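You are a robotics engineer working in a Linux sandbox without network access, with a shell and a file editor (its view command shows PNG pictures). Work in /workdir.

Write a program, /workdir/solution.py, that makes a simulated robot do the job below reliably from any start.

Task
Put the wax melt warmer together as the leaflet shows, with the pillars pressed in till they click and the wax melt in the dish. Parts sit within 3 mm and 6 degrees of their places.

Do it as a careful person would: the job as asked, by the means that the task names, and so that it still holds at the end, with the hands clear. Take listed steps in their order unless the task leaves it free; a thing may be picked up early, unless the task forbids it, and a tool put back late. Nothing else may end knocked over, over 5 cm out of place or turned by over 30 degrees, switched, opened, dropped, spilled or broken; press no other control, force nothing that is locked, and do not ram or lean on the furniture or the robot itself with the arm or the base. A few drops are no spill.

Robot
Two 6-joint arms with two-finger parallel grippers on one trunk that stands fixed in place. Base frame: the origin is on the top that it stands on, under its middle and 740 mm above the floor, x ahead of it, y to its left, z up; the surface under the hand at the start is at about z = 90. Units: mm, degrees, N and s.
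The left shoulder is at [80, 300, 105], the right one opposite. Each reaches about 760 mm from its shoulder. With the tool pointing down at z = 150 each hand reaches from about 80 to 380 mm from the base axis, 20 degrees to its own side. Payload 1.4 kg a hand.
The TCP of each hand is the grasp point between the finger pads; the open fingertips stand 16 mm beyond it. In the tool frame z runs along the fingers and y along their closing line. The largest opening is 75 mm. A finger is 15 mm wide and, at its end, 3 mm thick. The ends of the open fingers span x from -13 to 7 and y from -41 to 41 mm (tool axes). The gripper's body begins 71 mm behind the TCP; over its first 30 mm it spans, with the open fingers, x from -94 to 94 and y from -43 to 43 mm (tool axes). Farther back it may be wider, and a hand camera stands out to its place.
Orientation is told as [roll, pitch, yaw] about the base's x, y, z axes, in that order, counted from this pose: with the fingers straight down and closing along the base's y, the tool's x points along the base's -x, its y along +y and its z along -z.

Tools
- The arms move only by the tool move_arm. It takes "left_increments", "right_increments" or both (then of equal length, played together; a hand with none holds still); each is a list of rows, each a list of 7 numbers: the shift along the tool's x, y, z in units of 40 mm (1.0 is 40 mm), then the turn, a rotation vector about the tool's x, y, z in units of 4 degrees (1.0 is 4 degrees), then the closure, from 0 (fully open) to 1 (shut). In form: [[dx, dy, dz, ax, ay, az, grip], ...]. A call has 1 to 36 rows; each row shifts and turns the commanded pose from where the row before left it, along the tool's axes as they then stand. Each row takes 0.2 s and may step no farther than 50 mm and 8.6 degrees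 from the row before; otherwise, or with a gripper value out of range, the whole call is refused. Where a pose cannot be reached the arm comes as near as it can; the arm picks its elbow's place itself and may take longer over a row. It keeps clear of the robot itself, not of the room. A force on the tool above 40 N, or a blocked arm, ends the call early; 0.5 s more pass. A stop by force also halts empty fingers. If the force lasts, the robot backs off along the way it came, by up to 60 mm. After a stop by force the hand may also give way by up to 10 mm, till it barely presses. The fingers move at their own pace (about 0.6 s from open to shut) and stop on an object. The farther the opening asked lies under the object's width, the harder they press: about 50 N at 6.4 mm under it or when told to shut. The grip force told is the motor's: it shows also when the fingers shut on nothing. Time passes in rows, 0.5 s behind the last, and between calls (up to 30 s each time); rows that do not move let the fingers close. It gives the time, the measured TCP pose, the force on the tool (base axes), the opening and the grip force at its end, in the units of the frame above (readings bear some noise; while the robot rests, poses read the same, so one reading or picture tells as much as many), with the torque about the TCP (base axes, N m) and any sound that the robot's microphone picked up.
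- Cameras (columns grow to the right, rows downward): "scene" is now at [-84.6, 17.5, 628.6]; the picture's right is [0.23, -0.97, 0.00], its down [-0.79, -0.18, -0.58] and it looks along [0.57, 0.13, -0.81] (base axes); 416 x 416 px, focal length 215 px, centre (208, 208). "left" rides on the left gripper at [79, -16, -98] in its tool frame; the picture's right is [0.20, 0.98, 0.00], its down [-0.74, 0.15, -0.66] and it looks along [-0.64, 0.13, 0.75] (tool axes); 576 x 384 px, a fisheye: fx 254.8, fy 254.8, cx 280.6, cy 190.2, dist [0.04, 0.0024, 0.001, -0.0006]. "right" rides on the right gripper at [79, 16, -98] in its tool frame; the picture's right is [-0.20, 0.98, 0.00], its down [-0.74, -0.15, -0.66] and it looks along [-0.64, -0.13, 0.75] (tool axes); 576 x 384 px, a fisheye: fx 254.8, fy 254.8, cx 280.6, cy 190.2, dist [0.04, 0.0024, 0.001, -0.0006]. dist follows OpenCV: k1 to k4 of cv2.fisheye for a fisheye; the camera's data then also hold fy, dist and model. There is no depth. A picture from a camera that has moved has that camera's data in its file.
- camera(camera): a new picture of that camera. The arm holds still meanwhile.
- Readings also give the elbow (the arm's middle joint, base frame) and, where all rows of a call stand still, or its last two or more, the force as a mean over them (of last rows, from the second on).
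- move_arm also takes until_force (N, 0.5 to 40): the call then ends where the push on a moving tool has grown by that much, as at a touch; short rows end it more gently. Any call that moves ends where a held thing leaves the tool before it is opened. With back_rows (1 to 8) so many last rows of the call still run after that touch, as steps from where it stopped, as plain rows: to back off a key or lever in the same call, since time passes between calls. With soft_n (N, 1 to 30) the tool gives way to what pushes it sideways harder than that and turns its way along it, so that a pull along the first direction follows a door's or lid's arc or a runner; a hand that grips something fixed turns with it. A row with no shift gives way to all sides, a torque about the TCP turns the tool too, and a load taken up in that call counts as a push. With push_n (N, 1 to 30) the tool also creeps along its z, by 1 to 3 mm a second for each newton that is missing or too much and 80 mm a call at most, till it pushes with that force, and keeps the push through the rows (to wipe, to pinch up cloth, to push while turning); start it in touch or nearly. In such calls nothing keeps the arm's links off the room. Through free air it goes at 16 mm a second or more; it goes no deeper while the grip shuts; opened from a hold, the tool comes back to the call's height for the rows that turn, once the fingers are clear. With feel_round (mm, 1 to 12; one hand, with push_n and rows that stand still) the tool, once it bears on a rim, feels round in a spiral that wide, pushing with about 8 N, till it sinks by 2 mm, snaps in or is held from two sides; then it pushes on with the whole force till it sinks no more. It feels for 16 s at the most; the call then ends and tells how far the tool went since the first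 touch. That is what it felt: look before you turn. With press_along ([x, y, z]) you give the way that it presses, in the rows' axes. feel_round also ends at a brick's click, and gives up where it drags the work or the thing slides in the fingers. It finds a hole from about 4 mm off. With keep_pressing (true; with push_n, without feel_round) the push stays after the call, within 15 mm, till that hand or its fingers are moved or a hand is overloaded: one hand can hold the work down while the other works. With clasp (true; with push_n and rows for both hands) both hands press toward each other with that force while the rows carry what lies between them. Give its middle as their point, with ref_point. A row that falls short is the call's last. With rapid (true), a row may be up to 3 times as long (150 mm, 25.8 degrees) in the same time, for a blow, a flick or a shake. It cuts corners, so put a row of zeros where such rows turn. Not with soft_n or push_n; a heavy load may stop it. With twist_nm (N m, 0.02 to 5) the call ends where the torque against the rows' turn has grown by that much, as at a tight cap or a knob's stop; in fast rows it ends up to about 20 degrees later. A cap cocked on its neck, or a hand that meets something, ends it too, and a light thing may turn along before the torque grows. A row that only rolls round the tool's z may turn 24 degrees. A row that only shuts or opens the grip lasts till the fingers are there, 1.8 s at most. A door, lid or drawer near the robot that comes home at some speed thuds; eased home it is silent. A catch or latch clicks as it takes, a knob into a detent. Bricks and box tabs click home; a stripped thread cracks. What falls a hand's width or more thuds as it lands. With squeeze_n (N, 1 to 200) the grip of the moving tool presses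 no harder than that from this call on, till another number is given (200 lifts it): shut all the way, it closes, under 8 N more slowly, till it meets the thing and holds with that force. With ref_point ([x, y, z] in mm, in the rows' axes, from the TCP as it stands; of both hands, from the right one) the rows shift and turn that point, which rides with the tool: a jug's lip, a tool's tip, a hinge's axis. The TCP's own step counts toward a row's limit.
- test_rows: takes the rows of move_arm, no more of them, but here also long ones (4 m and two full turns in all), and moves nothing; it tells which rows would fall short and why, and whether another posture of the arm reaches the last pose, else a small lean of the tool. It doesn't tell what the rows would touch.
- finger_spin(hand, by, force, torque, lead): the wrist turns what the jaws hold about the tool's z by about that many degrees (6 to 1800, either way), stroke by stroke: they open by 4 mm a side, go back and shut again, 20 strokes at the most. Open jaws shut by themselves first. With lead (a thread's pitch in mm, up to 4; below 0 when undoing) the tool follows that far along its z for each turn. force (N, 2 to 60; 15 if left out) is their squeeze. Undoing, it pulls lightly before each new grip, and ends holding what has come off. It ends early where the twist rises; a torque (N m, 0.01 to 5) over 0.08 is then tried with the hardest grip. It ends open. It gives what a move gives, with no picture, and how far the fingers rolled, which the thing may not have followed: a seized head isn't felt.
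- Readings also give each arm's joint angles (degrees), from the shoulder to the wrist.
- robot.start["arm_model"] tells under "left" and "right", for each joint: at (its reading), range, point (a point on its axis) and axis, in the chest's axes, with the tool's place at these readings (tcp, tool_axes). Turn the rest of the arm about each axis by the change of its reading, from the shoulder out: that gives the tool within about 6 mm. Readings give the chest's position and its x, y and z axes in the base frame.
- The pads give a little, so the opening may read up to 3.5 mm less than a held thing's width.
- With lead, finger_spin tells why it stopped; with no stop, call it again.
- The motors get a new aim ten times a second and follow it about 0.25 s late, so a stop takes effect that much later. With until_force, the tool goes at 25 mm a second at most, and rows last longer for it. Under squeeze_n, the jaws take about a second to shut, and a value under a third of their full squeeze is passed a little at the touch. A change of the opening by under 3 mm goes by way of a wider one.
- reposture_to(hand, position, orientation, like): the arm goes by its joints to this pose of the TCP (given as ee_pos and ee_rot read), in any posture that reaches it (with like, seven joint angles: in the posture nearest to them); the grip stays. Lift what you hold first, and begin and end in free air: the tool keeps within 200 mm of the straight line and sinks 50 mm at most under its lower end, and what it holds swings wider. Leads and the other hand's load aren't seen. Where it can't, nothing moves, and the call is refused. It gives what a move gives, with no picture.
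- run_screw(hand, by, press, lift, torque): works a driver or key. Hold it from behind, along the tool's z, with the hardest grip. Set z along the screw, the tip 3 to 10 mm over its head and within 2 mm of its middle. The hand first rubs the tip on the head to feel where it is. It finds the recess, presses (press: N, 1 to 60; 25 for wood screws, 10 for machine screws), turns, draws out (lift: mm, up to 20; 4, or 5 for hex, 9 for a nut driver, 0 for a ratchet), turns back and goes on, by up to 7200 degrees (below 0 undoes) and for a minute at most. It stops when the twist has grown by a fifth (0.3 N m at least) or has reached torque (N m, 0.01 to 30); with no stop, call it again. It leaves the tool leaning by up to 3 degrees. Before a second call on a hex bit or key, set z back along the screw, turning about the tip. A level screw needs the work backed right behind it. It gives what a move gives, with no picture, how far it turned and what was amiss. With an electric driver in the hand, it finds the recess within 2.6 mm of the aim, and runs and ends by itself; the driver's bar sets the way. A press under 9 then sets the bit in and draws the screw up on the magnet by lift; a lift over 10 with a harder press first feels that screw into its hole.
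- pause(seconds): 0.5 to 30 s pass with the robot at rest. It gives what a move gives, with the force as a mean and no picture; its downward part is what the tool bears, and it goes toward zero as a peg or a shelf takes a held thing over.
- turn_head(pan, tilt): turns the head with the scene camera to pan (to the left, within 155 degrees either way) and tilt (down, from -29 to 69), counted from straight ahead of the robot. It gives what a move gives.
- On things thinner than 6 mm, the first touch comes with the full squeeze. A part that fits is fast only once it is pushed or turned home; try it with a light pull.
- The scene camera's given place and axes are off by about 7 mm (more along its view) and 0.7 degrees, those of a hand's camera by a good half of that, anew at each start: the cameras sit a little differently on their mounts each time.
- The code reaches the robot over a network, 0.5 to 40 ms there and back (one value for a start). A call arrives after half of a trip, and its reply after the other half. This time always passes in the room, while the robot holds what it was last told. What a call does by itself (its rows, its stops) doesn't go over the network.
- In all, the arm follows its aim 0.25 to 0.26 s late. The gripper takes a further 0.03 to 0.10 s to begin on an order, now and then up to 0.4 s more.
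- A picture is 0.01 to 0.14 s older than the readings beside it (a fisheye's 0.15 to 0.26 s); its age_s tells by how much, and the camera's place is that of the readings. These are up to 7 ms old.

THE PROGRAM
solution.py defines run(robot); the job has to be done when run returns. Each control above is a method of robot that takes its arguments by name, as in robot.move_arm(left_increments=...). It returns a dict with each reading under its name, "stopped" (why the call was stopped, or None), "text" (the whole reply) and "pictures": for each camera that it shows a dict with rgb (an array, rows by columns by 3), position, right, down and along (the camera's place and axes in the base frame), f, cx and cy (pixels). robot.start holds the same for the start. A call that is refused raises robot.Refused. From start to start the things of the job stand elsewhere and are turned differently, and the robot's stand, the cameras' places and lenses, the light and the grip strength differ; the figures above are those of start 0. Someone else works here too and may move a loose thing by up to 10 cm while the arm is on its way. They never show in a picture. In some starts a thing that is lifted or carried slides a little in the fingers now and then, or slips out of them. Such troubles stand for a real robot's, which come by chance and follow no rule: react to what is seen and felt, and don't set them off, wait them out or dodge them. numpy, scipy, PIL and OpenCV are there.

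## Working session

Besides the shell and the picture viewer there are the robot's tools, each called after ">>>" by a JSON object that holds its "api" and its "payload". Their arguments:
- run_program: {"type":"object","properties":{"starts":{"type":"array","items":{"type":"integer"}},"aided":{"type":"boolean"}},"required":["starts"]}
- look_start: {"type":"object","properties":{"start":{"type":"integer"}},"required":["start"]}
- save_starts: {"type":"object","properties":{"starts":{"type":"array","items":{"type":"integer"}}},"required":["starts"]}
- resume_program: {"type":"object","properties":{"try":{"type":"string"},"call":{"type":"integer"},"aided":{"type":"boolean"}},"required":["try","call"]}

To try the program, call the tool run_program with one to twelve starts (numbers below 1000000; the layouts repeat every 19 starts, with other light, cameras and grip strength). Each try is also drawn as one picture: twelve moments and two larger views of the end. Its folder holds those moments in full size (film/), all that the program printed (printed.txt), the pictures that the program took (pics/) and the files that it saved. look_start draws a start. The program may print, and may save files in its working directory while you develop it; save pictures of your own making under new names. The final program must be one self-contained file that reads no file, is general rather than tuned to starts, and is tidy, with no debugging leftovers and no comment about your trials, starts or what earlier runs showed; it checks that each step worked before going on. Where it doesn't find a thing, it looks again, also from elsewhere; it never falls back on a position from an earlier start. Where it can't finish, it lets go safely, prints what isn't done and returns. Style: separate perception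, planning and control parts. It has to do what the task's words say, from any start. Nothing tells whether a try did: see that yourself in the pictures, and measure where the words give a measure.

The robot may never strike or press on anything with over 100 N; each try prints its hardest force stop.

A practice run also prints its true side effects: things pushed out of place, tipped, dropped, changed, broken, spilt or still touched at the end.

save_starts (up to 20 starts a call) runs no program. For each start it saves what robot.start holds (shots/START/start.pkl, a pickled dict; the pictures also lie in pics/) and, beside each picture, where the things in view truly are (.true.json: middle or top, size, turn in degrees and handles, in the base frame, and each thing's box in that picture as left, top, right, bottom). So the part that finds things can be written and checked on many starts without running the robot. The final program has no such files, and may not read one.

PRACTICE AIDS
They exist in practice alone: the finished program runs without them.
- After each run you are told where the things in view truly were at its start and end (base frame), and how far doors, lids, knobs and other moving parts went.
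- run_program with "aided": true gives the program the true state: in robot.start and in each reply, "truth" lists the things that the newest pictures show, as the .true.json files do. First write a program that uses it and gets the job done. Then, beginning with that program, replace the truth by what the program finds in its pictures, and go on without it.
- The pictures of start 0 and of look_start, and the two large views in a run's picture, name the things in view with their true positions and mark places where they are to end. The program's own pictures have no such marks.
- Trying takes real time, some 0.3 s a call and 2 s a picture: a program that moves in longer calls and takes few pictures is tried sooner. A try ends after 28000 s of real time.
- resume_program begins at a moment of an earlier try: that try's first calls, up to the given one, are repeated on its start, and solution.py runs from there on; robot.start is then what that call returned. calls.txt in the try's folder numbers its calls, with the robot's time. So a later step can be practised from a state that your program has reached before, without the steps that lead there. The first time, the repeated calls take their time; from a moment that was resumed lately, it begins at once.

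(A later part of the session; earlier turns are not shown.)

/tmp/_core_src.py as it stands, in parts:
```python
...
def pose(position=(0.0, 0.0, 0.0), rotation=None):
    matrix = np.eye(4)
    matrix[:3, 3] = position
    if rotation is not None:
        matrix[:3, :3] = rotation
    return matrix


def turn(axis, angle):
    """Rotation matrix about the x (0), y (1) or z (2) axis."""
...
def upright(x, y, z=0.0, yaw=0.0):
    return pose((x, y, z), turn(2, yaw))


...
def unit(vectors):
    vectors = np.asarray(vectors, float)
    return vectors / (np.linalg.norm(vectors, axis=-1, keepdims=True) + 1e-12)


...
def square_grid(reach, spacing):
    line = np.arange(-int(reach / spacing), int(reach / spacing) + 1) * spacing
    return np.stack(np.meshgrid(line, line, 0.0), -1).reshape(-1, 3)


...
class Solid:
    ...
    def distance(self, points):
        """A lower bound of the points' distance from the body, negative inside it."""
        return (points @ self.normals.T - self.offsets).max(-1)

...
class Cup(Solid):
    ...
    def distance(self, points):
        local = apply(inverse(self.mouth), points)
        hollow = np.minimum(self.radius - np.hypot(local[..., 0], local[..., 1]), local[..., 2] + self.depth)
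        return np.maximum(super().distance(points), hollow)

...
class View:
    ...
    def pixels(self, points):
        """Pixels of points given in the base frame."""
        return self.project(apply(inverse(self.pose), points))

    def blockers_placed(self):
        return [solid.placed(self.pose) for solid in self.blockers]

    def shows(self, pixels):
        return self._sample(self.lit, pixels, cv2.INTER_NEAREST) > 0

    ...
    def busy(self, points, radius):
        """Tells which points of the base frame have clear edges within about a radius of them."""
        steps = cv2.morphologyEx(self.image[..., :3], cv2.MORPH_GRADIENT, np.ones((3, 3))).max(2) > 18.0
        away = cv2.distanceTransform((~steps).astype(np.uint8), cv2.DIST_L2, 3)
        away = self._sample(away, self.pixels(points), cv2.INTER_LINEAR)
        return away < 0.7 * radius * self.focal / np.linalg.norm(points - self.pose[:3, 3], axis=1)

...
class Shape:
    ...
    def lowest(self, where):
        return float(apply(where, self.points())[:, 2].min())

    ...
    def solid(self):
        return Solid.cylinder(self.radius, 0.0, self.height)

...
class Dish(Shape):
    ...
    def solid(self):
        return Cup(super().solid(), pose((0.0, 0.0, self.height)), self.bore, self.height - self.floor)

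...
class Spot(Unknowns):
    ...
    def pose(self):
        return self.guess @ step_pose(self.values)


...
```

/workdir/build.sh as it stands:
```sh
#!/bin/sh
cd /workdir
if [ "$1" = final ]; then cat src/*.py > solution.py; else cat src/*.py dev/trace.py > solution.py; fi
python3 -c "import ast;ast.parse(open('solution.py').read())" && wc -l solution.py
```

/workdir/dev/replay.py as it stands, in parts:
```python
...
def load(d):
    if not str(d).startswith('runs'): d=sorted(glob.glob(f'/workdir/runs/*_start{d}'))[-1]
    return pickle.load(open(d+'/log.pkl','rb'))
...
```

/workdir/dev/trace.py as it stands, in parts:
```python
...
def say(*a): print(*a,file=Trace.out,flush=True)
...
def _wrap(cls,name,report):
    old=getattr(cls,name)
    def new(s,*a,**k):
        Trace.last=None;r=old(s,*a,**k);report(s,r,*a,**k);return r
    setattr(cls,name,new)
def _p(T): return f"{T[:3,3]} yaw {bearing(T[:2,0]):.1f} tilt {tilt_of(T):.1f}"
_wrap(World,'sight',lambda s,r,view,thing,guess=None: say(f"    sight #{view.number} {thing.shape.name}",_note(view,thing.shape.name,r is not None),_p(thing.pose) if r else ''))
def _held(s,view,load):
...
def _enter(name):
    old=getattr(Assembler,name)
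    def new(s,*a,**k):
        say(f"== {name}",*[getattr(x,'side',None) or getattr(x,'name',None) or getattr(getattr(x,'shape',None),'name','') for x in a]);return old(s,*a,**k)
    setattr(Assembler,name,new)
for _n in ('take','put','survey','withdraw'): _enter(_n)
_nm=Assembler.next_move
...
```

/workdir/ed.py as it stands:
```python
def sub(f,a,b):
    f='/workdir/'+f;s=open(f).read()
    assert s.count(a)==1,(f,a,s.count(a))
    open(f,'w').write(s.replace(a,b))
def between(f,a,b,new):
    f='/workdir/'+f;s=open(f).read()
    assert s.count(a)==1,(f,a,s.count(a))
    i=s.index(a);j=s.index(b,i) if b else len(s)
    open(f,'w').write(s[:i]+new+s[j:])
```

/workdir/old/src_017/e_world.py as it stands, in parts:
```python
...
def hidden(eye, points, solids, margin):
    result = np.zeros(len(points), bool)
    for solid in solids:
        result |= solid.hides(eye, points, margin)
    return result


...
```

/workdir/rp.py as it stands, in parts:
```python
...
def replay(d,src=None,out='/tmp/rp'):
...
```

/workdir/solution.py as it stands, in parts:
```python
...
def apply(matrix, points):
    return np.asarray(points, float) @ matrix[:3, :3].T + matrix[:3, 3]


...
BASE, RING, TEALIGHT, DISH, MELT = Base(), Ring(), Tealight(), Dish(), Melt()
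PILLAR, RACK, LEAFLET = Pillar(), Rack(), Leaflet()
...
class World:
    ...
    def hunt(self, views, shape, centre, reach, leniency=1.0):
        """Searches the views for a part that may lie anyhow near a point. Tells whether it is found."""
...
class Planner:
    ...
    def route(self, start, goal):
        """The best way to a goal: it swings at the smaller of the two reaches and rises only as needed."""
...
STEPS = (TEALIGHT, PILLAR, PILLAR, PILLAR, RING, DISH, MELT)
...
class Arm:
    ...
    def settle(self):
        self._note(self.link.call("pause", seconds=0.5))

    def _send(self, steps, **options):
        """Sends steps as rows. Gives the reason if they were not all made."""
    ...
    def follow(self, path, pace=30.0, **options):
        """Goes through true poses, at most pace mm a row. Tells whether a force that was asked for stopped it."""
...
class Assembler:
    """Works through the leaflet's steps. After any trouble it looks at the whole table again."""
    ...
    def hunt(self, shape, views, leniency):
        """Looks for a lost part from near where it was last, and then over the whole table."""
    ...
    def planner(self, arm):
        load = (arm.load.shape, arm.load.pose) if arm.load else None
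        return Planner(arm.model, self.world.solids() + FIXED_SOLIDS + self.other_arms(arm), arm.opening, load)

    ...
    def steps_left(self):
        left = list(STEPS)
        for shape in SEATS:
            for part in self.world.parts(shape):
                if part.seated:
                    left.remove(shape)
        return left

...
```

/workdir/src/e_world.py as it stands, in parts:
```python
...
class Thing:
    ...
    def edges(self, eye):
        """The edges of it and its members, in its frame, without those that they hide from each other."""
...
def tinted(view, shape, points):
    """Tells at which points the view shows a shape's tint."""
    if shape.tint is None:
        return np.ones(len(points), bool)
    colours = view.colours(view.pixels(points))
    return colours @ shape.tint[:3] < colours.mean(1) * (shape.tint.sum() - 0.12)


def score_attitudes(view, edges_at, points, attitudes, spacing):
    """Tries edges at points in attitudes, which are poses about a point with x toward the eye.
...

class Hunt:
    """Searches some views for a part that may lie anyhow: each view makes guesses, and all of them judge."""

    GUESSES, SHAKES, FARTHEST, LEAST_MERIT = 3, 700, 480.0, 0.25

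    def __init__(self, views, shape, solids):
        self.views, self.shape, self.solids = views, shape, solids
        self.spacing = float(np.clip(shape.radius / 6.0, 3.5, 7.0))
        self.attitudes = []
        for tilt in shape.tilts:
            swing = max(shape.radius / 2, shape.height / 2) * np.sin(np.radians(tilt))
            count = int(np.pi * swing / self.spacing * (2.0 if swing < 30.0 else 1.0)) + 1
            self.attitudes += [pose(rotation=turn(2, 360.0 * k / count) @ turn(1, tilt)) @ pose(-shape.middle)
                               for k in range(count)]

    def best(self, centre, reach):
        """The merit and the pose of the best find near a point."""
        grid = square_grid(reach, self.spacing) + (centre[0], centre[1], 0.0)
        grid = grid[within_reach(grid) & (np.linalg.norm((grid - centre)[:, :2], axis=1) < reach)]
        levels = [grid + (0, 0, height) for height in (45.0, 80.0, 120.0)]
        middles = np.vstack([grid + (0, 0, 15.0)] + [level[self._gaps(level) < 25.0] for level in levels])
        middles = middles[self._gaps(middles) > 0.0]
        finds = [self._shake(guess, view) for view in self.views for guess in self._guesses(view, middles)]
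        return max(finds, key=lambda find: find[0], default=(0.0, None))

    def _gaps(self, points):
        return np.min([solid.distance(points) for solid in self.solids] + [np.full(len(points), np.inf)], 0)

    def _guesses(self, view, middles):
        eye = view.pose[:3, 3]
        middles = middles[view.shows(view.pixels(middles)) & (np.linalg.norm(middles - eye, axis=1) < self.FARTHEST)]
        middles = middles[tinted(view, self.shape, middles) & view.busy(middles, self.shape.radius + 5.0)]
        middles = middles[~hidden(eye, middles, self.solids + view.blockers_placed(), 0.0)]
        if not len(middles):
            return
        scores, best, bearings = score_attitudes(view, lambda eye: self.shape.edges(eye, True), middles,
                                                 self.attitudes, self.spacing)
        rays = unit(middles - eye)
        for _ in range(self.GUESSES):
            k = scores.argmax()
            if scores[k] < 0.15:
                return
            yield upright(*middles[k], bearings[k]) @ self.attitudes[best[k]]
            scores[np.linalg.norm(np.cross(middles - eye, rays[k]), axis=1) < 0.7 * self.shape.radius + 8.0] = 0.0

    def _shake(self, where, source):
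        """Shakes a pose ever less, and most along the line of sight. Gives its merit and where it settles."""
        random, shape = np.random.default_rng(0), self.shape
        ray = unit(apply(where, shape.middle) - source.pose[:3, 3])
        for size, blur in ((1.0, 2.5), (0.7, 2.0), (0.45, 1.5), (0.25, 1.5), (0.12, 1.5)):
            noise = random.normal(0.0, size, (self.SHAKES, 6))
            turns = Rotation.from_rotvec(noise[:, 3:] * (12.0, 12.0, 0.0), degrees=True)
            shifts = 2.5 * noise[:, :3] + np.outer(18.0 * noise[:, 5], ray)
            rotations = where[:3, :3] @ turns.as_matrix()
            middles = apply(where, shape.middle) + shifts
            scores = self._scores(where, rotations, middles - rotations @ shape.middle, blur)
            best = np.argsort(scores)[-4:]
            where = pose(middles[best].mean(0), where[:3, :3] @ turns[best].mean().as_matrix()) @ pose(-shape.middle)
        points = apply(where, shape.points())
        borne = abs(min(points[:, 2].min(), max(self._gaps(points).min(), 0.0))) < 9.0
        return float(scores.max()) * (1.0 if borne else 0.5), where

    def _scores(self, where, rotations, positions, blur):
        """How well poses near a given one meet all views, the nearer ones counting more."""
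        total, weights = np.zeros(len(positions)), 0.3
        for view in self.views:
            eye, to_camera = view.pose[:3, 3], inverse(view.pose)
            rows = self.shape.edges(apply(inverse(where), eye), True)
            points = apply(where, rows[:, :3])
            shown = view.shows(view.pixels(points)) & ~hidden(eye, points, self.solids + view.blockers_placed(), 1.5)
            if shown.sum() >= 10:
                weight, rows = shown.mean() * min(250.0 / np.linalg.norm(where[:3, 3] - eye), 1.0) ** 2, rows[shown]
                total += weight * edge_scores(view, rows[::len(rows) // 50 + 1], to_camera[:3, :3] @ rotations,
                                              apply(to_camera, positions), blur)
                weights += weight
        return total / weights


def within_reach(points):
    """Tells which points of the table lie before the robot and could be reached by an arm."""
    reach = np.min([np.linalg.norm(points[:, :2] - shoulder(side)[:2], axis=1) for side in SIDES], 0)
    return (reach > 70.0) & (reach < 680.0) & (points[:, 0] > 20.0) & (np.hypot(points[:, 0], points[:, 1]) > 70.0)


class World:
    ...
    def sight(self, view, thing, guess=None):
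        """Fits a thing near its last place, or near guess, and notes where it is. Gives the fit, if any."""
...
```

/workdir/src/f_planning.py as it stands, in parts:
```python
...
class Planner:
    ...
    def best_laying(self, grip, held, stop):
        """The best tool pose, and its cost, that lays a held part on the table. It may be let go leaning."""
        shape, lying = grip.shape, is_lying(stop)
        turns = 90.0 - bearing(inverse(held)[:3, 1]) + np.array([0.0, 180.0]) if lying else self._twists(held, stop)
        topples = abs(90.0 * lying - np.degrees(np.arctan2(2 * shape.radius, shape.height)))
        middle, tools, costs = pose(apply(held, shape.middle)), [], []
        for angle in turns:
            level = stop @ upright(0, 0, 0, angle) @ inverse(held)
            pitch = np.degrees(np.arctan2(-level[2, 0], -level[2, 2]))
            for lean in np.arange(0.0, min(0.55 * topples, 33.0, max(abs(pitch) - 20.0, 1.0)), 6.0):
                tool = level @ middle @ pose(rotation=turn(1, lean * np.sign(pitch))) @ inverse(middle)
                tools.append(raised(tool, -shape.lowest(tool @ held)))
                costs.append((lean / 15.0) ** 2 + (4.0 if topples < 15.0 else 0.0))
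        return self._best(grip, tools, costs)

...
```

```bash
cd /workdir; cat > /tmp/e.py <<'EOF'
exec(open('/workdir/ed.py').read())
sub('src/f_planning.py','(4.0 if topples < 15.0 else 0.0)','(12.0 if topples < 15.0 else 0.0)')
sub('dev/trace.py',"for _n in ('take','put','survey','withdraw'): _enter(_n)","""for _n in ('take','put','survey','withdraw','hunt','lay_down','lose'): _enter(_n)
def _q(sh,T): return f"mid {apply(T,sh.middle).round(1)} axis {T[:3,2]}"
_wrap(Hunt,'best',lambda s,r,c,reach: say(f"    HUNT {s.shape.name} reach {reach} at {c.round()}: {r[0]:.2f}",_q(s.shape,r[1]) if r[1] is not None else ''))
_wrap(Hunt,'_shake',lambda s,r,w,v: say(f"      guess #{v.number} {_q(s.shape,w)} -> {r[0]:.2f} {_q(s.shape,r[1])}"))""")
sub('dev/trace.py','''_p(thing.pose) if r else ''))''','''(_q(thing.shape,thing.pose) if thing.tumbled else _p(thing.pose)) if r else ''))''')
EOF
python3 /tmp/e.py; ./build.sh; cat > t27.py <<'EOF'
import sys;from rp import replay
s=open('/workdir/solution.py').read()+'''
def _h(self,shape,views,leniency):
    import time
    for reach in (200.,700.):
        t=time.time();self.world.hunt(views,shape,self.losses[shape]*(1,1,0),reach,leniency);say('time',time.time()-t);self.world.things.pop(shape,None)
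    raise SystemExit
Assembler.hunt=_h
'''
p=f'/tmp/s{sys.argv[1]}.py';open(p,'w').write(s)
try: replay(f'runs/018_start{sys.argv[1]}',p,f'/tmp/rp{sys.argv[1]}')
except SystemExit: pass
EOF
export OMP_NUM_THREADS=1; (timeout 550 python3 t27.py 19 & timeout 550 python3 t27.py 101; wait); tail -40 /tmp/rp19/dev.txt | cut -c1-170; tail -40 /tmp/rp101/dev.txt | cut -c1-170
```

```text
2360 solution.py
replay ended at 46 of 490
Trouble: the brass pillar slipped out of the fingers.
    sight #132 melt dish no fit 
    sight #129 melt dish no fit 
    sight #120 melt dish no fit 
    sight #123 melt dish no fit 
    sight #117 melt dish ok  sh 1.00 n 87 sur 0.9 [497.22 -44.38  -1.  ] yaw 174.0 tilt 0.1
    sight #114 melt dish BAD sh 0.00 n 0 sur 0.0 
    sight #126 melt dish ok  sh 1.00 n 89 sur 0.6 [498.29 -45.62   1.33] yaw 174.0 tilt 0.1
    sight #111 melt dish ok  sh 1.00 n 89 sur 0.5 [498.22 -45.57   1.2 ] yaw 174.0 tilt 0.1
      guess #117 mid [228.8 277.9  15. ] axis [0. 0. 1.] -> 0.22 mid [233.  278.3 -15.3] axis [ 0.15 -0.11  0.98]
      guess #117 mid [214.8 281.4  15. ] axis [-0.34  0.04 -0.94] -> 0.29 mid [223.7 282.4 -20.3] axis [-0.4   0.2  -0.89]
      guess #117 mid [242.8 274.4  15. ] axis [ 0.68 -0.21 -0.71] -> 0.16 mid [248.  277.5 -15. ] axis [ 0.59  0.01 -0.81]
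      guess #120 mid [169.3 155.4  80. ] axis [0. 0. 1.] -> 0.00 mid [174.9 142.4  57.4] axis [-0.  0.  1.]
      guess #120 mid [211.3 277.9  15. ] axis [-0.3   0.16 -0.94] -> 0.30 mid [221.3 283.  -20.5] axis [-0.49  0.21 -0.85]
      guess #120 mid [228.8 274.4  15. ] axis [-0.71 -0.03  0.71] -> 0.28 mid [228.  277.1   8.1] axis [-0.78  0.04  0.63]
      guess #123 mid [232.3 274.4  15. ] axis [-0.7  -0.12  0.71] -> 0.28 mid [231.2 276.9   6.4] axis [-0.75  0.02  0.66]
      guess #123 mid [165.8 151.9  80. ] axis [0. 0. 1.] -> 0.00 mid [174.6 143.3  56.8] axis [ 0.01 -0.02  1.  ]
      guess #123 mid [214.8 277.9  15. ] axis [-0.11 -0.32  0.94] -> 0.25 mid [227.9 281.5 -14.1] axis [ 0.29 -0.2   0.94]
      guess #129 mid [172.8 134.4  45. ] axis [-0.13 -0.7   0.71] -> 0.19 mid [174.9 139.3  43.5] axis [ 0.16 -0.21  0.96]
      guess #129 mid [169.3 127.4  80. ] axis [0.16 0.93 0.34] -> 0.19 mid [166.7 105.5  90.1] axis [0.16 0.95 0.27]
      guess #129 mid [162.3 155.4  80. ] axis [ 0.4   0.85 -0.34] -> 0.21 mid [166.6 159.1  77.6] axis [-0.37  0.78 -0.5 ]
    HUNT brass pillar reach 200.0 at [211. 211.   0.]: 0.30 mid [221.3 283.  -20.5] axis [-0.49  0.21 -0.85]
time 7.158947229385376
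      guess #114 mid [463.3 291.9  80. ] axis [-0.34  0.07  0.94] -> 0.00 mid [493.  285.8  61. ] axis [-0.04  0.01  1.  ]
      guess #114 mid [480.8 288.4  45. ] axis [ 0.92 -0.18 -0.34] -> 0.02 mid [527.5 280.1  20.9] axis [ 0.96 -0.12 -0.24]
      guess #114 mid [ 92.3 442.4  15. ] axis [-0.3   0.15 -0.94] -> 0.07 mid [ 86.8 457.8 -22.9] axis [-0.23  0.28 -0.93]
      guess #117 mid [228.8 277.9  15. ] axis [0. 0. 1.] -> 0.22 mid [233.  278.3 -15.3] axis [ 0.15 -0.11  0.98]
      guess #117 mid [445.8 221.9  15. ] axis [-0.24  0.91  0.34] -> 0.30 mid [450.5 225.6  12.7] axis [-0.11  0.95  0.28]
      guess #117 mid [123.8 473.9  15. ] axis [-0.17 -0.69  0.71] -> 0.16 mid [126.6 486.9   0.6] axis [-0.44 -0.74  0.51]
      guess #120 mid [214.8 277.9  15. ] axis [ 0.28 -0.19  0.94] -> 0.25 mid [225.3 281.5 -14.1] axis [ 0.34 -0.2   0.92]
      guess #120 mid [200.8 281.4  15. ] axis [-0.33 -0.07  0.94] -> 0.14 mid [214.5 283.  -17.7] axis [ 0.01 -0.12  0.99]
      guess #120 mid [169.3 155.4  80. ] axis [0. 0. 1.] -> 0.00 mid [174.9 142.4  57.4] axis [-0.  0.  1.]
      guess #123 mid [459.8 281.4  80. ] axis [-0.34 -0.06  0.94] -> 0.00 mid [493.8 286.9  61.2] axis [-0.07 -0.    1.  ]
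      guess #123 mid [228.8 274.4  15. ] axis [ 0.26  0.22 -0.94] -> 0.20 mid [249.7 284.7 -29.6] axis [ 0.1   0.25 -0.96]
      guess #123 mid [165.8 151.9  80. ] axis [0. 0. 1.] -> 0.00 mid [174.6 143.3  56.8] axis [ 0.01 -0.02  1.  ]
      guess #129 mid [172.8 134.4  45. ] axis [-0.13 -0.7   0.71] -> 0.19 mid [174.9 139.3  43.5] axis [ 0.16 -0.21  0.96]
      guess #129 mid [169.3 127.4  80. ] axis [0.16 0.93 0.34] -> 0.19 mid [166.7 105.5  90.1] axis [0.16 0.95 0.27]
      guess #129 mid [162.3 155.4  80. ] axis [ 0.4   0.85 -0.34] -> 0.21 mid [166.6 159.1  77.6] axis [-0.37  0.78 -0.5 ]
      guess #132 mid [459.8  60.9 120. ] axis [ 0.74  0.58 -0.34] -> 0.20 mid [445.3  44.5 119.9] axis [ 0.66  0.62 -0.42]
    HUNT brass pillar reach 700.0 at [211. 211.   0.]: 0.30 mid [450.5 225.6  12.7] axis [-0.11  0.95  0.28]
time 36.53817892074585
    sight #27 melt dish ok  sh 0.88 n 43 sur 0.3 [380.34 -91.33   0.25] yaw -141.1 tilt 0.0
    sight #24 melt dish ok  sh 0.77 n 34 sur 0.9 [379.96 -91.1    0.62] yaw -141.1 tilt 0.1
    sight #15 melt dish ok  sh 1.00 n 67 sur 1.0 [380.72 -90.27   0.35] yaw -141.1 tilt 0.1
    sight #18 melt dish ok  sh 0.92 n 80 sur 1.6 [381.11 -88.94   0.74] yaw -140.9 tilt 0.1
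    sight #12 melt dish ok  sh 0.95 n 18 sur 0.7 [362.35 -60.82   0.03] yaw -141.1 tilt 0.0
    sight #9 melt dish BAD sh 0.00 n 0 sur 0.0 
    sight #6 melt dish BAD sh 0.31 n 28 sur 0.3 
    sight #21 melt dish BAD sh 0.30 n 27 sur 0.2 
    search tealight [(0.79, [281.0, 332.0]), (0.64, [386.0, -94.0]), (0.4, [536.0, 488.0]), (0.38, [539.0, 278.0])]
    sight #12 tealight ok  sh 1.00 n 37 sur 0.3 [280.24 330.76   0.08] yaw -164.6 tilt 0.1
    sight #9 tealight ok  sh 1.00 n 16 sur 0.5 [280.6  331.35   0.18] yaw -164.6 tilt 0.1
    sight #15 tealight ok  sh 1.00 n 37 sur 0.4 [280.26 330.55   0.15] yaw -164.6 tilt 0.0
    sight #18 tealight ok  sh 1.00 n 23 sur 0.6 [280.93 330.85   0.21] yaw -164.6 tilt 0.0
    sight #24 tealight no fit 
    sight #27 tealight BAD sh 0.00 n 0 sur 0.0 
    sight #6 tealight ok  sh 1.00 n 37 sur 0.9 [281.1  329.26  -2.28] yaw -164.6 tilt 0.1
    sight #21 tealight ok  sh 1.00 n 37 sur 0.8 [280.97 329.38  -1.98] yaw -164.6 tilt 0.1
== fit_part tealight
    move ('left', array([280., 331.,   0.]), array([150.,  35.,   0.]))
== take left tealight tealight
#28 move_arm left n=1 t=38.6  [247.5, 268.4, 185.0] F [-0.2, -0.1, -1.1] w 61.8 0.0  
#29 move_arm left n=11 t=44.5  [253.8, 328.8, 64.9] F [2.1, -0.8, 0.2] w 61.8 0.1  
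#31 picture left
    sight #31 tealight ok  sh 0.95 n 77 sur 1.7 [281.02 331.43   0.12] yaw -164.5 tilt 0.1
    how [ 8. 15.  0.]
#32 move_arm left n=5 t=49.2  [265.1, 332.1, 33.7] F [0.3, -0.6, 1.2] w 61.8 0.0  
#34 picture left
    sight #34 tealight ok  sh 0.90 n 73 sur 1.5 [280.63 331.     0.47] yaw -164.6 tilt 0.2
#35 move_arm left n=2 t=53.4  [266.6, 333.1, 22.3] F [1.2, 0.1, 0.4] w 61.8 0.1  
#37 picture left
    sight #37 tealight ok  sh 0.89 n 72 sur 1.4 [280.73 331.36   0.03] yaw -164.5 tilt 0.2
#38 move_arm left n=2 t=59.0 {'squeeze_n': 14.0} [266.8, 333.2, 21.2] F [0.4, -0.8, 0.0] w 36.9 8.2  
#39 move_arm left n=3 t=60.4  [267.7, 333.9, 37.2] F [0.0, -1.2, -1.4] w 36.9 8.8  
#41 picture left
    held tealight  ok  sh 0.91 n 74 sur 2.2 [ 0.08  0.24 -1.06 -0.18 -0.82 -0.03]
== lay_down left tealight
#42 move_arm left n=21 t=69.6  [148.5, 52.4, 46.9] F [-1.1, 1.7, -0.3] w 36.9 8.4  
#44 picture left
    held tealight  ok  sh 0.91 n 74 sur 2.1 [ 0.19  0.11 -0.85 -0.18 -1.36  0.01]
#45 move_arm left n=1 t=73.7  [150.0, 52.6, 34.1] F [1.0, -1.3, 0.5] w 36.9 8.2  
```

```bash
cd /workdir; cat > /tmp/e.py <<'EOF'
exec(open('/workdir/ed.py').read())
between('src/e_world.py','class Hunt:','    def _scores(self','''class Hunt:
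    """Searches some views for a part that may lie anyhow: each view makes guesses, and all of them judge.

    The part either rests on the table, or it is propped up by something near by.
    """

    GUESSES, SHAKES, FARTHEST, LEAST_MERIT = 2, 500, 480.0, 0.25

    def __init__(self, views, shape, solids):
        self.views, self.shape, self.solids = views, shape, solids
        self.spacing = float(np.clip(shape.radius / 6.0, 3.5, 7.0))

    def best(self, centre, reach):
        """The merit and the pose of the best find near a point."""
        grid = square_grid(reach, self.spacing) + (centre[0], centre[1], 0.0)
        grid = grid[within_reach(grid) & (np.linalg.norm((grid - centre)[:, :2], axis=1) < reach)]
        finds = []
        for resting in (True, False):
            trials = [self._trial(grid, tilt, resting) for tilt in self.shape.tilts if tilt % 90 == 0 or not resting]
            finds += [self._shake(guess, view, resting) for view in self.views for guess in self._guesses(view, trials)]
        return max(finds, key=lambda find: find[0], default=(0.0, None))

    def _gaps(self, points):
        return np.min([solid.distance(points) for solid in self.solids] + [np.full(len(points), np.inf)], 0)

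    def _trial(self, grid, tilt, resting):
        """The attitudes of one tilt, and the places where the part's middle may then be."""
        shape, size = self.shape, max(self.shape.radius, self.shape.height / 2)
        swing = max(shape.radius, shape.height) / 2 * np.sin(np.radians(tilt))
        count = int(np.pi * swing / self.spacing * (2.0 if swing < 30.0 else 1.0)) + 1
        attitudes = [pose(rotation=turn(2, 360.0 * k / count) @ turn(1, tilt)) @ pose(-shape.middle) for k in range(count)]
        floor = -shape.lowest(attitudes[0])
        heights = [floor] if resting else np.arange(floor + 20.0 * (tilt % 90 == 0), 150.0, 30.0)
        middles = np.vstack([grid + (0, 0, height) for height in heights])
        gaps = self._gaps(middles)
        return attitudes, middles[(gaps > 0.0) & (resting | (gaps < 0.8 * size))]

    def _guesses(self, view, trials):
        eye, around, tried = view.pose[:3, 3], self.solids + view.blockers_placed(), []
        for attitudes, middles in trials:
            middles = middles[view.shows(view.pixels(middles)) & (np.linalg.norm(middles - eye, axis=1) < self.FARTHEST)]
            middles = middles[tinted(view, self.shape, middles) & view.busy(middles, self.shape.radius + 5.0)]
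            middles = middles[~hidden(eye, middles, around, 0.0)]
            if len(middles):
                scores, best, bearings = score_attitudes(view, lambda eye: self.shape.edges(eye, True), middles,
                                                         attitudes, self.spacing)
                tried += [(scores[k], middles[k], upright(*middles[k], bearings[k]) @ attitudes[best[k]])
                          for k in np.argsort(-scores)[:300] if scores[k] > 0.15]
        for _ in range(self.GUESSES):
            if tried:
                _, middle, where = max(tried, key=lambda guess: guess[0])
                yield where
                aside = np.cross([guess[1] - eye for guess in tried], unit(middle - eye))
                tried = list(itertools.compress(tried, np.linalg.norm(aside, axis=1) > 0.7 * self.shape.radius + 8.0))

    def _shake(self, where, source, resting):
        """Shakes a pose ever less, on the table or along the line of sight. Gives its merit and where it settles."""
        random, shape, points = np.random.default_rng(0), self.shape, self.shape.points()
        ray = unit(apply(where, shape.middle) - source.pose[:3, 3])
        for size, blur in ((1.0, 2.5), (0.7, 2.0), (0.45, 1.5), (0.25, 1.5), (0.12, 1.5)):
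            noise = random.normal(0.0, size, (self.SHAKES, 6))
            if resting:
                shifts, turns = noise[:, :3] * (5.0, 5.0, 0.5), np.outer(noise[:, 3], where[2, :3])
            else:
                shifts, turns = 2.5 * noise[:, :3] + np.outer(18.0 * noise[:, 5], ray), noise[:, 3:]
            turns = Rotation.from_rotvec(turns * (12.0, 12.0, 0.0), degrees=True)
            rotations, middles = where[:3, :3] @ turns.as_matrix(), apply(where, shape.middle) + shifts
            positions = middles - rotations @ shape.middle
            sunk = np.maximum(-2.0 - positions[:, 2] - (rotations[:, 2] @ points.T).min(1), 0.0)
            scores = self._scores(where, rotations, positions, blur) - 0.03 * sunk
            best = np.argsort(scores)[-4:]
            where = pose(middles[best].mean(0), where[:3, :3] @ turns[best].mean().as_matrix()) @ pose(-shape.middle)
        gap = self._gaps(apply(where, points)).min()
        return float(scores.max()) * (0.5 if gap < -9.0 else 1.0 if resting else 0.88 if gap < 6.0 else 0.5), where

''')
sub('dev/trace.py','''lambda s,r,w,v: say(f"      guess #{v.number} ''','''lambda s,r,w,v,rest: r[0]>0.15 and say(f"      guess{'R' if rest else ' '} #{v.number} ''')
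EOF
python3 /tmp/e.py; ./build.sh; export OMP_NUM_THREADS=1; (timeout 550 python3 t27.py 19 & timeout 550 python3 t27.py 105; wait); grep -E "guess|HUNT|^time" /tmp/rp19/dev.txt | cut -c1-170; grep -E "guess|HUNT|^time"  /tmp/rp105/dev.txt | cut -c1-170
```

```text
2373 solution.py
replay ended at 141 of 552
Trouble: the brass pillar slipped out of the fingers.
      guessR #117 mid [214.8 281.4  49. ] axis [0. 0. 1.] -> 0.25 mid [217.2 279.4  47.4] axis [0. 0. 1.]
      guessR #117 mid [228.8 277.9  49. ] axis [0. 0. 1.] -> 0.25 mid [217.7 279.1  47.4] axis [0. 0. 1.]
      guessR #120 mid [204.3 281.4   7.5] axis [ 0.99 -0.17  0.  ] -> 0.63 mid [204.2 281.6   7.8] axis [ 0.99 -0.16  0.  ]
      guessR #123 mid [207.8 277.9   7.5] axis [ 0.99 -0.11  0.  ] -> 0.63 mid [204.9 282.    7.2] axis [ 0.99 -0.17  0.  ]
      guess  #117 mid [410.8 221.9  36.2] axis [ 0.68  0.2  -0.71] -> 0.19 mid [434.8 218.5  23.4] axis [ 0.72  0.52 -0.46]
      guess  #120 mid [169.3 155.4  46.8] axis [-0.12  0.32 -0.94] -> 0.16 mid [172.2 146.2  47.3] axis [-0.13  0.13 -0.98]
      guess  #129 mid [169.3 123.9  81.3] axis [0.17 0.92 0.34] -> 0.18 mid [166.3 104.9  90.1] axis [0.18 0.96 0.2 ]
      guess  #129 mid [172.8 134.4  57.5] axis [0.18 0.98 0.  ] -> 0.18 mid [166.9 105.8  77. ] axis [ 0.18  0.98 -0.09]
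    HUNT brass pillar reach 200.0 at [211. 211.   0.]: 0.63 mid [204.9 282.    7.2] axis [ 0.99 -0.17  0.  ]
time 10.005879163742065
      guessR #114 mid [200.8 557.9   7.5] axis [-0.71 -0.71  0.  ] -> 0.34 mid [200.3 556.8   8.2] axis [-0.69 -0.73  0.  ]
      guessR #114 mid [281.3 641.9   7.5] axis [-0.71 -0.71  0.  ] -> 0.30 mid [278.7 637.9   8.5] axis [-0.7  -0.72  0.  ]
      guessR #117 mid [214.8 281.4  49. ] axis [0. 0. 1.] -> 0.25 mid [217.2 279.4  47.4] axis [0. 0. 1.]
      guessR #117 mid [193.8 550.9   7.5] axis [0.68 0.73 0.  ] -> 0.36 mid [197.  553.5   8.1] axis [0.69 0.72 0.  ]
      guessR #120 mid [204.3 281.4   7.5] axis [-0.99  0.17  0.  ] -> 0.62 mid [204.3 282.    7.6] axis [-0.98  0.18  0.  ]
      guessR #123 mid [207.8 277.9   7.5] axis [ 0.99 -0.11  0.  ] -> 0.63 mid [204.9 282.    7.2] axis [ 0.99 -0.17  0.  ]
      guess  #114 mid [480.8 288.4  87.5] axis [ 0.98 -0.19  0.  ] -> 0.16 mid [515.6 287.   73. ] axis [0.98 0.   0.18]
      guess  #117 mid [442.3 228.9  20.7] axis [ 0.65  0.67 -0.34] -> 0.21 mid [452.6 229.6  11.7] axis [ 0.38  0.91 -0.15]
      guess  #123 mid [463.3 281.4  77.7] axis [-0.34 -0.06  0.94] -> 0.23 mid [490.6 286.7  63.2] axis [-0.02 -0.02  1.  ]
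      guess  #129 mid [169.3 123.9  81.3] axis [0.17 0.92 0.34] -> 0.18 mid [166.3 104.9  90.1] axis [0.18 0.96 0.2 ]
      guess  #129 mid [172.8 134.4  57.5] axis [0.18 0.98 0.  ] -> 0.18 mid [166.9 105.8  77. ] axis [ 0.18  0.98 -0.09]
    HUNT brass pillar reach 700.0 at [211. 211.   0.]: 0.63 mid [204.9 282.    7.2] axis [ 0.99 -0.17  0.  ]
time 30.253146648406982
```

```bash
cd /workdir; cat > dev/inject.py <<'EOF'


# ---------------- development only: practice drops ----------------
import zlib
DROP=DROP_SHAPES
_tv=Assembler.travel
def _drop_travel(s,arm,goal):
    if not hasattr(s,'rng'):
        s.rng=np.random.default_rng(zlib.crc32(np.asarray(s.link.start['pictures']['scene']['rgb']).tobytes())+SALT)
        s.due={sh:(int(s.rng.integers(3)) if sh is PILLAR else 0) for sh in DROP};say('DUE',{k.name:v for k,v in s.due.items()})
    sh=arm.load and arm.load.shape
    if sh in s.due and arm.load.tries==1 and STEPS.count(sh)-s.steps_left().count(sh)==s.due[sh]:
        del s.due[sh];path=s.planner(arm).route(arm.pose,goal);k=int(s.rng.uniform(-0.1,0.97)*len(path))
        if k>0: arm.follow(path[1:k+1])
        k=max(k,0);load,arm.load=arm.load,None;arm.closure=1-min((arm.opening+(14 if sh is RING else 8))/75,1)
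        say('INJECT',sh.name,k,len(path),apply(arm.pose@load.pose,sh.middle))
        if k>0 and path[k+1:k+3]: arm.follow(path[k+1:k+3])
        arm._send([np.zeros(6)]);arm.settle();arm.load=load;arm.closure=1.0;arm._send([np.zeros(6)]*2)
        say('INJECT: still held');return _tv(s,arm,goal)
    return _tv(s,arm,goal)
Assembler.travel=_drop_travel
_nm2=Assembler.next_move
class Done(Exception): pass
def _stop(s):
    if STOP and not s.due and not s.arms[s.working].load and len(s.steps_left())<getattr(s,'left_at',0): raise Done('recovered')
    if s.due: s.left_at=len(s.steps_left())
    return _nm2(s)
Assembler.next_move=_stop
_ch=Assembler.check
_lk=Assembler.look
def _look(s,arm=None):
    v=_lk(s,arm)
    for t in getattr(Trace,'truth',None) or []:
        for sh in s.losses:
            if t['name'].startswith(sh.name) and (sh is not PILLAR or t.get('size',[0,0,0])[2]<90 or abs(t['centre'][2]-60)>3) and str(t['centre'])!=getattr(s,'told',{}).get(t['name']):
                s.told=dict(getattr(s,'told',{}),**{t['name']:str(t['centre'])});say('    TRUTH',{k:v for k,v in t.items() if k not in('box','handles')})
    return v
Assembler.look=_look
EOF
cat > build.sh <<'EOF'
#!/bin/sh
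# build.sh [final | drop "PILLAR,RING" stop salt]
cd /workdir
if [ "$1" = final ]; then cat src/*.py > solution.py
else cat src/*.py dev/trace.py > solution.py; fi
if [ "$1" = drop ]; then printf '\nDROP_SHAPES=[%s];STOP=%s;SALT=%s\n' "$2" "${3:-1}" "${4:-0}" >> solution.py; cat dev/inject.py >> solution.py; fi
python3 -c "import ast;ast.parse(open('solution.py').read())" && wc -l solution.py
EOF
./build.sh drop PILLAR 1 0; python3 - <<'EOF'
import json,glob
print(json.load(open(sorted(glob.glob('/workdir/shots/0/pics/*scene*.true.json'))[0])))
EOF
```

```text
2413 solution.py
{'time_s': 0.0, 'things': [{'name': 'slate base', 'centre': [151.0, 174.0, 11.0], 'size': [116.0, 116.0, 22.0], 'yaw': -15.0, 'tilt': 0, 'foot_top_z': [0.0, 22.0], 'box': [155, 238, 195, 278]}, {'name': 'tealight', 'centre': [440.0, 365.0, 8.0], 'size': [38.0, 38.0, 16.0], 'yaw': 94.0, 'tilt': 0, 'foot_top_z': [0.0, 16.0], 'box': [146, 173, 157, 183]}, {'name': 'dish ring', 'centre': [289.0, 40.0, 5.0], 'size': [108.0, 108.0, 9.0], 'yaw': -89.0, 'tilt': 0, 'foot_top_z': [0.0, 9.0], 'box': [211, 214, 244, 244]}, {'name': 'melt dish', 'centre': [500.0, -48.0, 16.0], 'size': [58.0, 58.0, 32.0], 'yaw': 100.0, 'tilt': 0, 'foot_top_z': [0.0, 32.0], 'box': [253, 176, 269, 191]}, {'name': 'wax melt', 'centre': [337.0, 184.0, 10.0], 'size': [29.0, 29.0, 19.0], 'yaw': 149.0, 'tilt': 0, 'foot_top_z': [0.0, 19.0], 'box': [185, 203, 194, 213]}, {'name': 'brass pillar', 'centre': [501.0, 282.0, 60.0], 'size': [15.0, 15.0, 98.0], 'yaw': -105.0, 'tilt': 0, 'foot_top_z': [11.0, 109.0], 'box': [174, 157, 179, 170]}, {'name': 'brass pillar', 'centre': [489.0, 238.0, 60.0], 'size': [15.0, 15.0, 98.0], 'yaw': -105.0, 'tilt': 0, 'foot_top_z': [11.0, 109.0], 'box': [183, 155, 188, 174]}, {'name': 'brass pillar', 'centre':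 [478.0, 195.0, 60.0], 'size': [15.0, 15.0, 98.0], 'yaw': -105.0, 'tilt': 0, 'foot_top_z': [11.0, 109.0], 'box': [194, 159, 199, 178]}, {'name': 'pillar rack', 'centre': [489.0, 238.0, 11.0], 'size': [140.0, 50.0, 22.0], 'yaw': -105.0, 'tilt': 0, 'foot_top_z': [0.0, 22.0], 'box': [168, 164, 205, 186]}, {'name': 'warmer leaflet', 'centre': [672.0, 183.0, 133.0], 'size': [420.0, 193.0, 265.0], 'yaw': -135.0, 'tilt': 0, 'foot_top_z': [0.0, 265.0], 'box': [170, 62, 265, 188]}, {'name': 'second window handle', 'centre': [555.0, -263.0, 487.0], 'handles': [[549.0, -258.0, 448.0]], 'moves': 'turns', 'axis': [-0.71, 0.71, 0.0], 'pivot': [579.0, -288.0, 528.0], 'now': 0.0, 'shut_open': [0.0, 90.0], 'box': [387, 19, 416, 71]}]}
```

>>> {"api": "run_program", "payload": {"starts": [200,201,202,203,204,205], "aided": true}}

```text
start 200: the program ran to its end; ended at 204 s after 154 calls; force stops 0; side effects: none; picture: runs/019_start200/film.png
truly, at the start (base frame, mm): slate base middle [241.0, 165.0, 11.0], turned -47.0 degrees; tealight middle [364.0, 277.0, 8.0], turned 108.0 degrees; dish ring middle [84.0, -88.0, 5.0], turned 49.0 degrees; melt dish middle [413.0, -61.0, 16.0], turned -86.0 degrees; wax melt middle [242.0, 376.0, 10.0], turned -78.0 degrees; brass pillar middle [474.0, 154.0, 60.0], turned -124.0 degrees; brass pillar middle [449.0, 117.0, 60.0], turned -124.0 degrees; brass pillar middle [424.0, 80.0, 60.0], turned -124.0 degrees; pillar rack middle [449.0, 117.0, 11.0], turned -124.0 degrees; warmer leaflet middle [655.0, 88.0, 133.0], turned -139.0 degrees; second window handle middle [520.0, -299.0, 487.0], turned to 0.0 degrees (shut 0.0, open 90.0)
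truly, at the end (base frame, mm): slate base middle [241.0, 165.0, 11.0], turned -47.0 degrees; tealight middle [241.0, 165.0, 25.0], turned 77.0 degrees; dish ring middle [84.0, -88.0, 5.0], turned 49.0 degrees; melt dish middle [413.0, -61.0, 16.0], turned -86.0 degrees; wax melt middle [242.0, 376.0, 10.0], turned -78.0 degrees; brass pillar middle [200.0, 177.0, 60.0], turned -133.0 degrees; brass pillar middle [273.0, 195.0, 60.0], turned -125.0 degrees; brass pillar middle [251.0, 123.0, 60.0], turned -136.0 degrees; pillar rack middle [444.0, 119.0, 11.0], turned -120.0 degrees; second window handle middle [520.0, -299.0, 487.0], turned to 0.0 degrees (shut 0.0, open 90.0)
truly, parts that move: second window handle turns from 0 (shut) to 90 (open) degrees: 0 at the start, 0 to 0 on the way, 0 at the end
<run_path>.Done: recovered

start 201: the program ran to its end; ended at 220 s after 162 calls; force stops 0; side effects: none; picture: runs/019_start201/film.png
truly, at the start (base frame, mm): slate base middle [147.0, -37.0, 11.0], turned 9.0 degrees; tealight middle [301.0, 131.0, 8.0], turned -122.0 degrees; dish ring middle [334.0, -171.0, 5.0], turned 103.0 degrees; melt dish middle [424.0, -48.0, 16.0], turned 63.0 degrees; wax melt middle [230.0, 289.0, 10.0], turned -48.0 degrees; brass pillar middle [403.0, 254.0, 60.0], turned -91.0 degrees; brass pillar middle [402.0, 209.0, 60.0], turned -91.0 degrees; brass pillar middle [401.0, 164.0, 60.0], turned -91.0 degrees; pillar rack middle [402.0, 209.0, 11.0], turned -91.0 degrees; warmer leaflet middle [594.0, 269.0, 133.0], turned -94.0 degrees
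truly, at the end (base frame, mm): slate base middle [147.0, -37.0, 11.0], turned 9.0 degrees; tealight middle [147.0, -37.0, 25.0], turned -148.0 degrees; dish ring middle [334.0, -171.0, 5.0], turned 103.0 degrees; melt dish middle [424.0, -48.0, 16.0], turned 63.0 degrees; wax melt middle [230.0, 289.0, 10.0], turned -48.0 degrees; brass pillar middle [187.0, -53.0, 60.0], turned -152.0 degrees; brass pillar middle [113.0, -65.0, 60.0], turned -157.0 degrees; brass pillar middle [140.0, 5.0, 60.0], turned -143.0 degrees; pillar rack middle [394.0, 213.0, 11.0], turned -98.0 degrees
<run_path>.Done: recovered

start 202: the program ran to its end; ended at 234 s after 140 calls; force stops 0; side effects: none; picture: runs/019_start202/film.png
truly, at the start (base frame, mm): slate base middle [308.0, 307.0, 11.0], turned -79.0 degrees; tealight middle [340.0, 156.0, 8.0], turned 37.0 degrees; dish ring middle [219.0, 97.0, 5.0], turned 22.0 degrees; melt dish middle [301.0, -53.0, 16.0], turned -88.0 degrees; wax melt middle [462.0, 384.0, 10.0], turned 53.0 degrees; brass pillar middle [562.0, 342.0, 60.0], turned -128.0 degrees; brass pillar middle [534.0, 307.0, 60.0], turned -128.0 degrees; brass pillar middle [506.0, 272.0, 60.0], turned -128.0 degrees; second window handle middle [555.0, -193.0, 487.0], turned to 0.0 degrees (shut 0.0, open 90.0)
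truly, at the end (base frame, mm): slate base middle [308.0, 307.0, 11.0], turned -79.0 degrees; tealight middle [308.0, 308.0, 25.0], turned 66.0 degrees; dish ring middle [219.0, 97.0, 5.0], turned 22.0 degrees; melt dish middle [301.0, -53.0, 16.0], turned -88.0 degrees; wax melt middle [462.0, 384.0, 10.0], turned 53.0 degrees; brass pillar middle [562.0, 343.0, 60.0], turned -128.0 degrees; brass pillar middle [534.0, 307.0, 60.0], turned -128.0 degrees; brass pillar middle [350.0, 315.0, 60.0], turned -121.0 degrees; pillar rack middle [534.0, 307.0, 11.0], turned -128.0 degrees; warmer leaflet middle [688.0, 223.0, 133.0], turned -135.0 degrees; second window handle middle [555.0, -193.0, 487.0], turned to 0.0 degrees (shut 0.0, open 90.0)
truly, parts that move: second window handle turns from 0 (shut) to 90 (open) degrees: 0 at the start, 0 to 0 on the way, 0 at the end
Trouble: the brass pillar slipped out of the fingers.
<run_path>.Done: recovered

start 203: the program ran to its end; ended at 246 s after 158 calls; force stops 0; side effects: none; picture: runs/019_start203/film.png
truly, at the start (base frame, mm): slate base middle [271.0, 321.0, 11.0], turned -147.0 degrees; tealight middle [284.0, 81.0, 8.0], turned -176.0 degrees; dish ring middle [116.0, 86.0, 5.0], turned -145.0 degrees; melt dish middle [338.0, 6.0, 16.0], turned -63.0 degrees; wax melt middle [402.0, 372.0, 10.0], turned 66.0 degrees; brass pillar middle [475.0, 346.0, 60.0], turned -119.0 degrees; brass pillar middle [454.0, 306.0, 60.0], turned -119.0 degrees; brass pillar middle [432.0, 267.0, 60.0], turned -119.0 degrees; pillar rack middle [454.0, 306.0, 11.0], turned -119.0 degrees; warmer leaflet middle [640.0, 258.0, 133.0], turned -134.0 degrees; second window handle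 middle [555.0, -263.0, 487.0], turned to 0.0 degrees (shut 0.0, open 90.0)
truly, at the end (base frame, mm): slate base middle [271.0, 321.0, 11.0], turned -147.0 degrees; tealight middle [270.0, 321.0, 25.0], turned -125.0 degrees; dish ring middle [116.0, 86.0, 5.0], turned -145.0 degrees; melt dish middle [338.0, 6.0, 16.0], turned -63.0 degrees; wax melt middle [402.0, 372.0, 10.0], turned 66.0 degrees; brass pillar middle [475.0, 346.0, 60.0], turned -119.0 degrees; brass pillar middle [454.0, 306.0, 60.0], turned -119.0 degrees; brass pillar middle [290.0, 360.0, 60.0], turned -100.0 degrees; pillar rack middle [454.0, 306.0, 11.0], turned -119.0 degrees; warmer leaflet middle [640.0, 258.0, 133.0], turned -134.0 degrees; second window handle middle [555.0, -263.0, 487.0], turned to 0.0 degrees (shut 0.0, open 90.0)
truly, parts that move: second window handle turns from 0 (shut) to 90 (open) degrees: 0 at the start, 0 to 0 on the way, 0 at the end
Trouble: the brass pillar slipped out of the fingers.
<run_path>.Done: recovered

start 204: the program ran to its end; ended at 282 s after 183 calls; force stops 0; side effects: none; picture: runs/019_start204/film.png
truly, at the start (base frame, mm): slate base middle [504.0, 475.0, 11.0], turned 48.0 degrees; tealight middle [341.0, 378.0, 8.0], turned -16.0 degrees; dish ring middle [295.0, 99.0, 5.0], turned -58.0 degrees; melt dish middle [420.0, -15.0, 16.0], turned 6.0 degrees; wax melt middle [354.0, 240.0, 10.0], turned -155.0 degrees; brass pillar middle [464.0, 359.0, 60.0], turned -142.0 degrees; brass pillar middle [429.0, 331.0, 60.0], turned -142.0 degrees; brass pillar middle [394.0, 303.0, 60.0], turned -142.0 degrees; pillar rack middle [429.0, 331.0, 11.0], turned -142.0 degrees; warmer leaflet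 middle [628.0, 229.0, 133.0], turned -137.0 degrees; second window handle middle [555.0, -193.0, 487.0], turned to 0.0 degrees (shut 0.0, open 90.0)
truly, at the end (base frame, mm): slate base middle [505.0, 475.0, 11.0], turned 48.0 degrees; tealight middle [505.0, 476.0, 25.0], turned -40.0 degrees; dish ring middle [295.0, 99.0, 5.0], turned -58.0 degrees; melt dish middle [420.0, -15.0, 16.0], turned 6.0 degrees; wax melt middle [354.0, 240.0, 10.0], turned -155.0 degrees; brass pillar middle [464.0, 359.0, 60.0], turned -142.0 degrees; brass pillar middle [473.0, 504.0, 60.0], turned -130.0 degrees; brass pillar middle [545.0, 488.0, 60.0], turned -121.0 degrees; pillar rack middle [429.0, 331.0, 11.0], turned -142.0 degrees; warmer leaflet middle [628.0, 229.0, 133.0], turned -137.0 degrees; second window handle middle [555.0, -193.0, 487.0], turned to 0.0 degrees (shut 0.0, open 90.0)
truly, parts that move: second window handle turns from 0 (shut) to 90 (open) degrees: 0 at the start, 0 to 0 on the way, 0 at the end
Trouble: the brass pillar slipped out of the fingers.
<run_path>.Done: recovered

start 205: the program ran to its end; ended at 172 s after 122 calls; force stops 0; side effects: none; picture: runs/019_start205/film.png
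truly, at the start (base frame, mm): slate base middle [261.0, -1.0, 11.0], turned 164.0 degrees; tealight middle [369.0, 437.0, 8.0], turned 49.0 degrees; dish ring middle [346.0, 165.0, 5.0], turned -23.0 degrees; melt dish middle [138.0, 196.0, 16.0], turned 81.0 degrees; wax melt middle [453.0, 345.0, 10.0], turned -24.0 degrees; brass pillar middle [521.0, 309.0, 60.0], turned -114.0 degrees; brass pillar middle [503.0, 268.0, 60.0], turned -114.0 degrees; brass pillar middle [484.0, 227.0, 60.0], turned -114.0 degrees; pillar rack middle [503.0, 268.0, 11.0], turned -114.0 degrees; warmer leaflet middle [632.0, 118.0, 133.0], turned -135.0 degrees; second window handle middle [520.0, -228.0, 487.0], turned to 0.0 degrees (shut 0.0, open 90.0)
truly, at the end (base frame, mm): slate base middle [261.0, -1.0, 11.0], turned 164.0 degrees; tealight middle [262.0, -1.0, 25.0], turned -31.0 degrees; dish ring middle [346.0, 165.0, 5.0], turned -23.0 degrees; melt dish middle [138.0, 196.0, 16.0], turned 81.0 degrees; brass pillar middle [250.0, -42.0, 60.0], turned -165.0 degrees; warmer leaflet middle [632.0, 118.0, 133.0], turned -135.0 degrees; pillar rack middle [499.0, 269.0, 11.0], turned -117.0 degrees; second window handle middle [520.0, -228.0, 487.0], turned to 0.0 degrees (shut 0.0, open 90.0)
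truly, parts that move: second window handle turns from 0 (shut) to 90 (open) degrees: 0 at the start, 0 to 0 on the way, 0 at the end
<run_path>.Done: recovered
```

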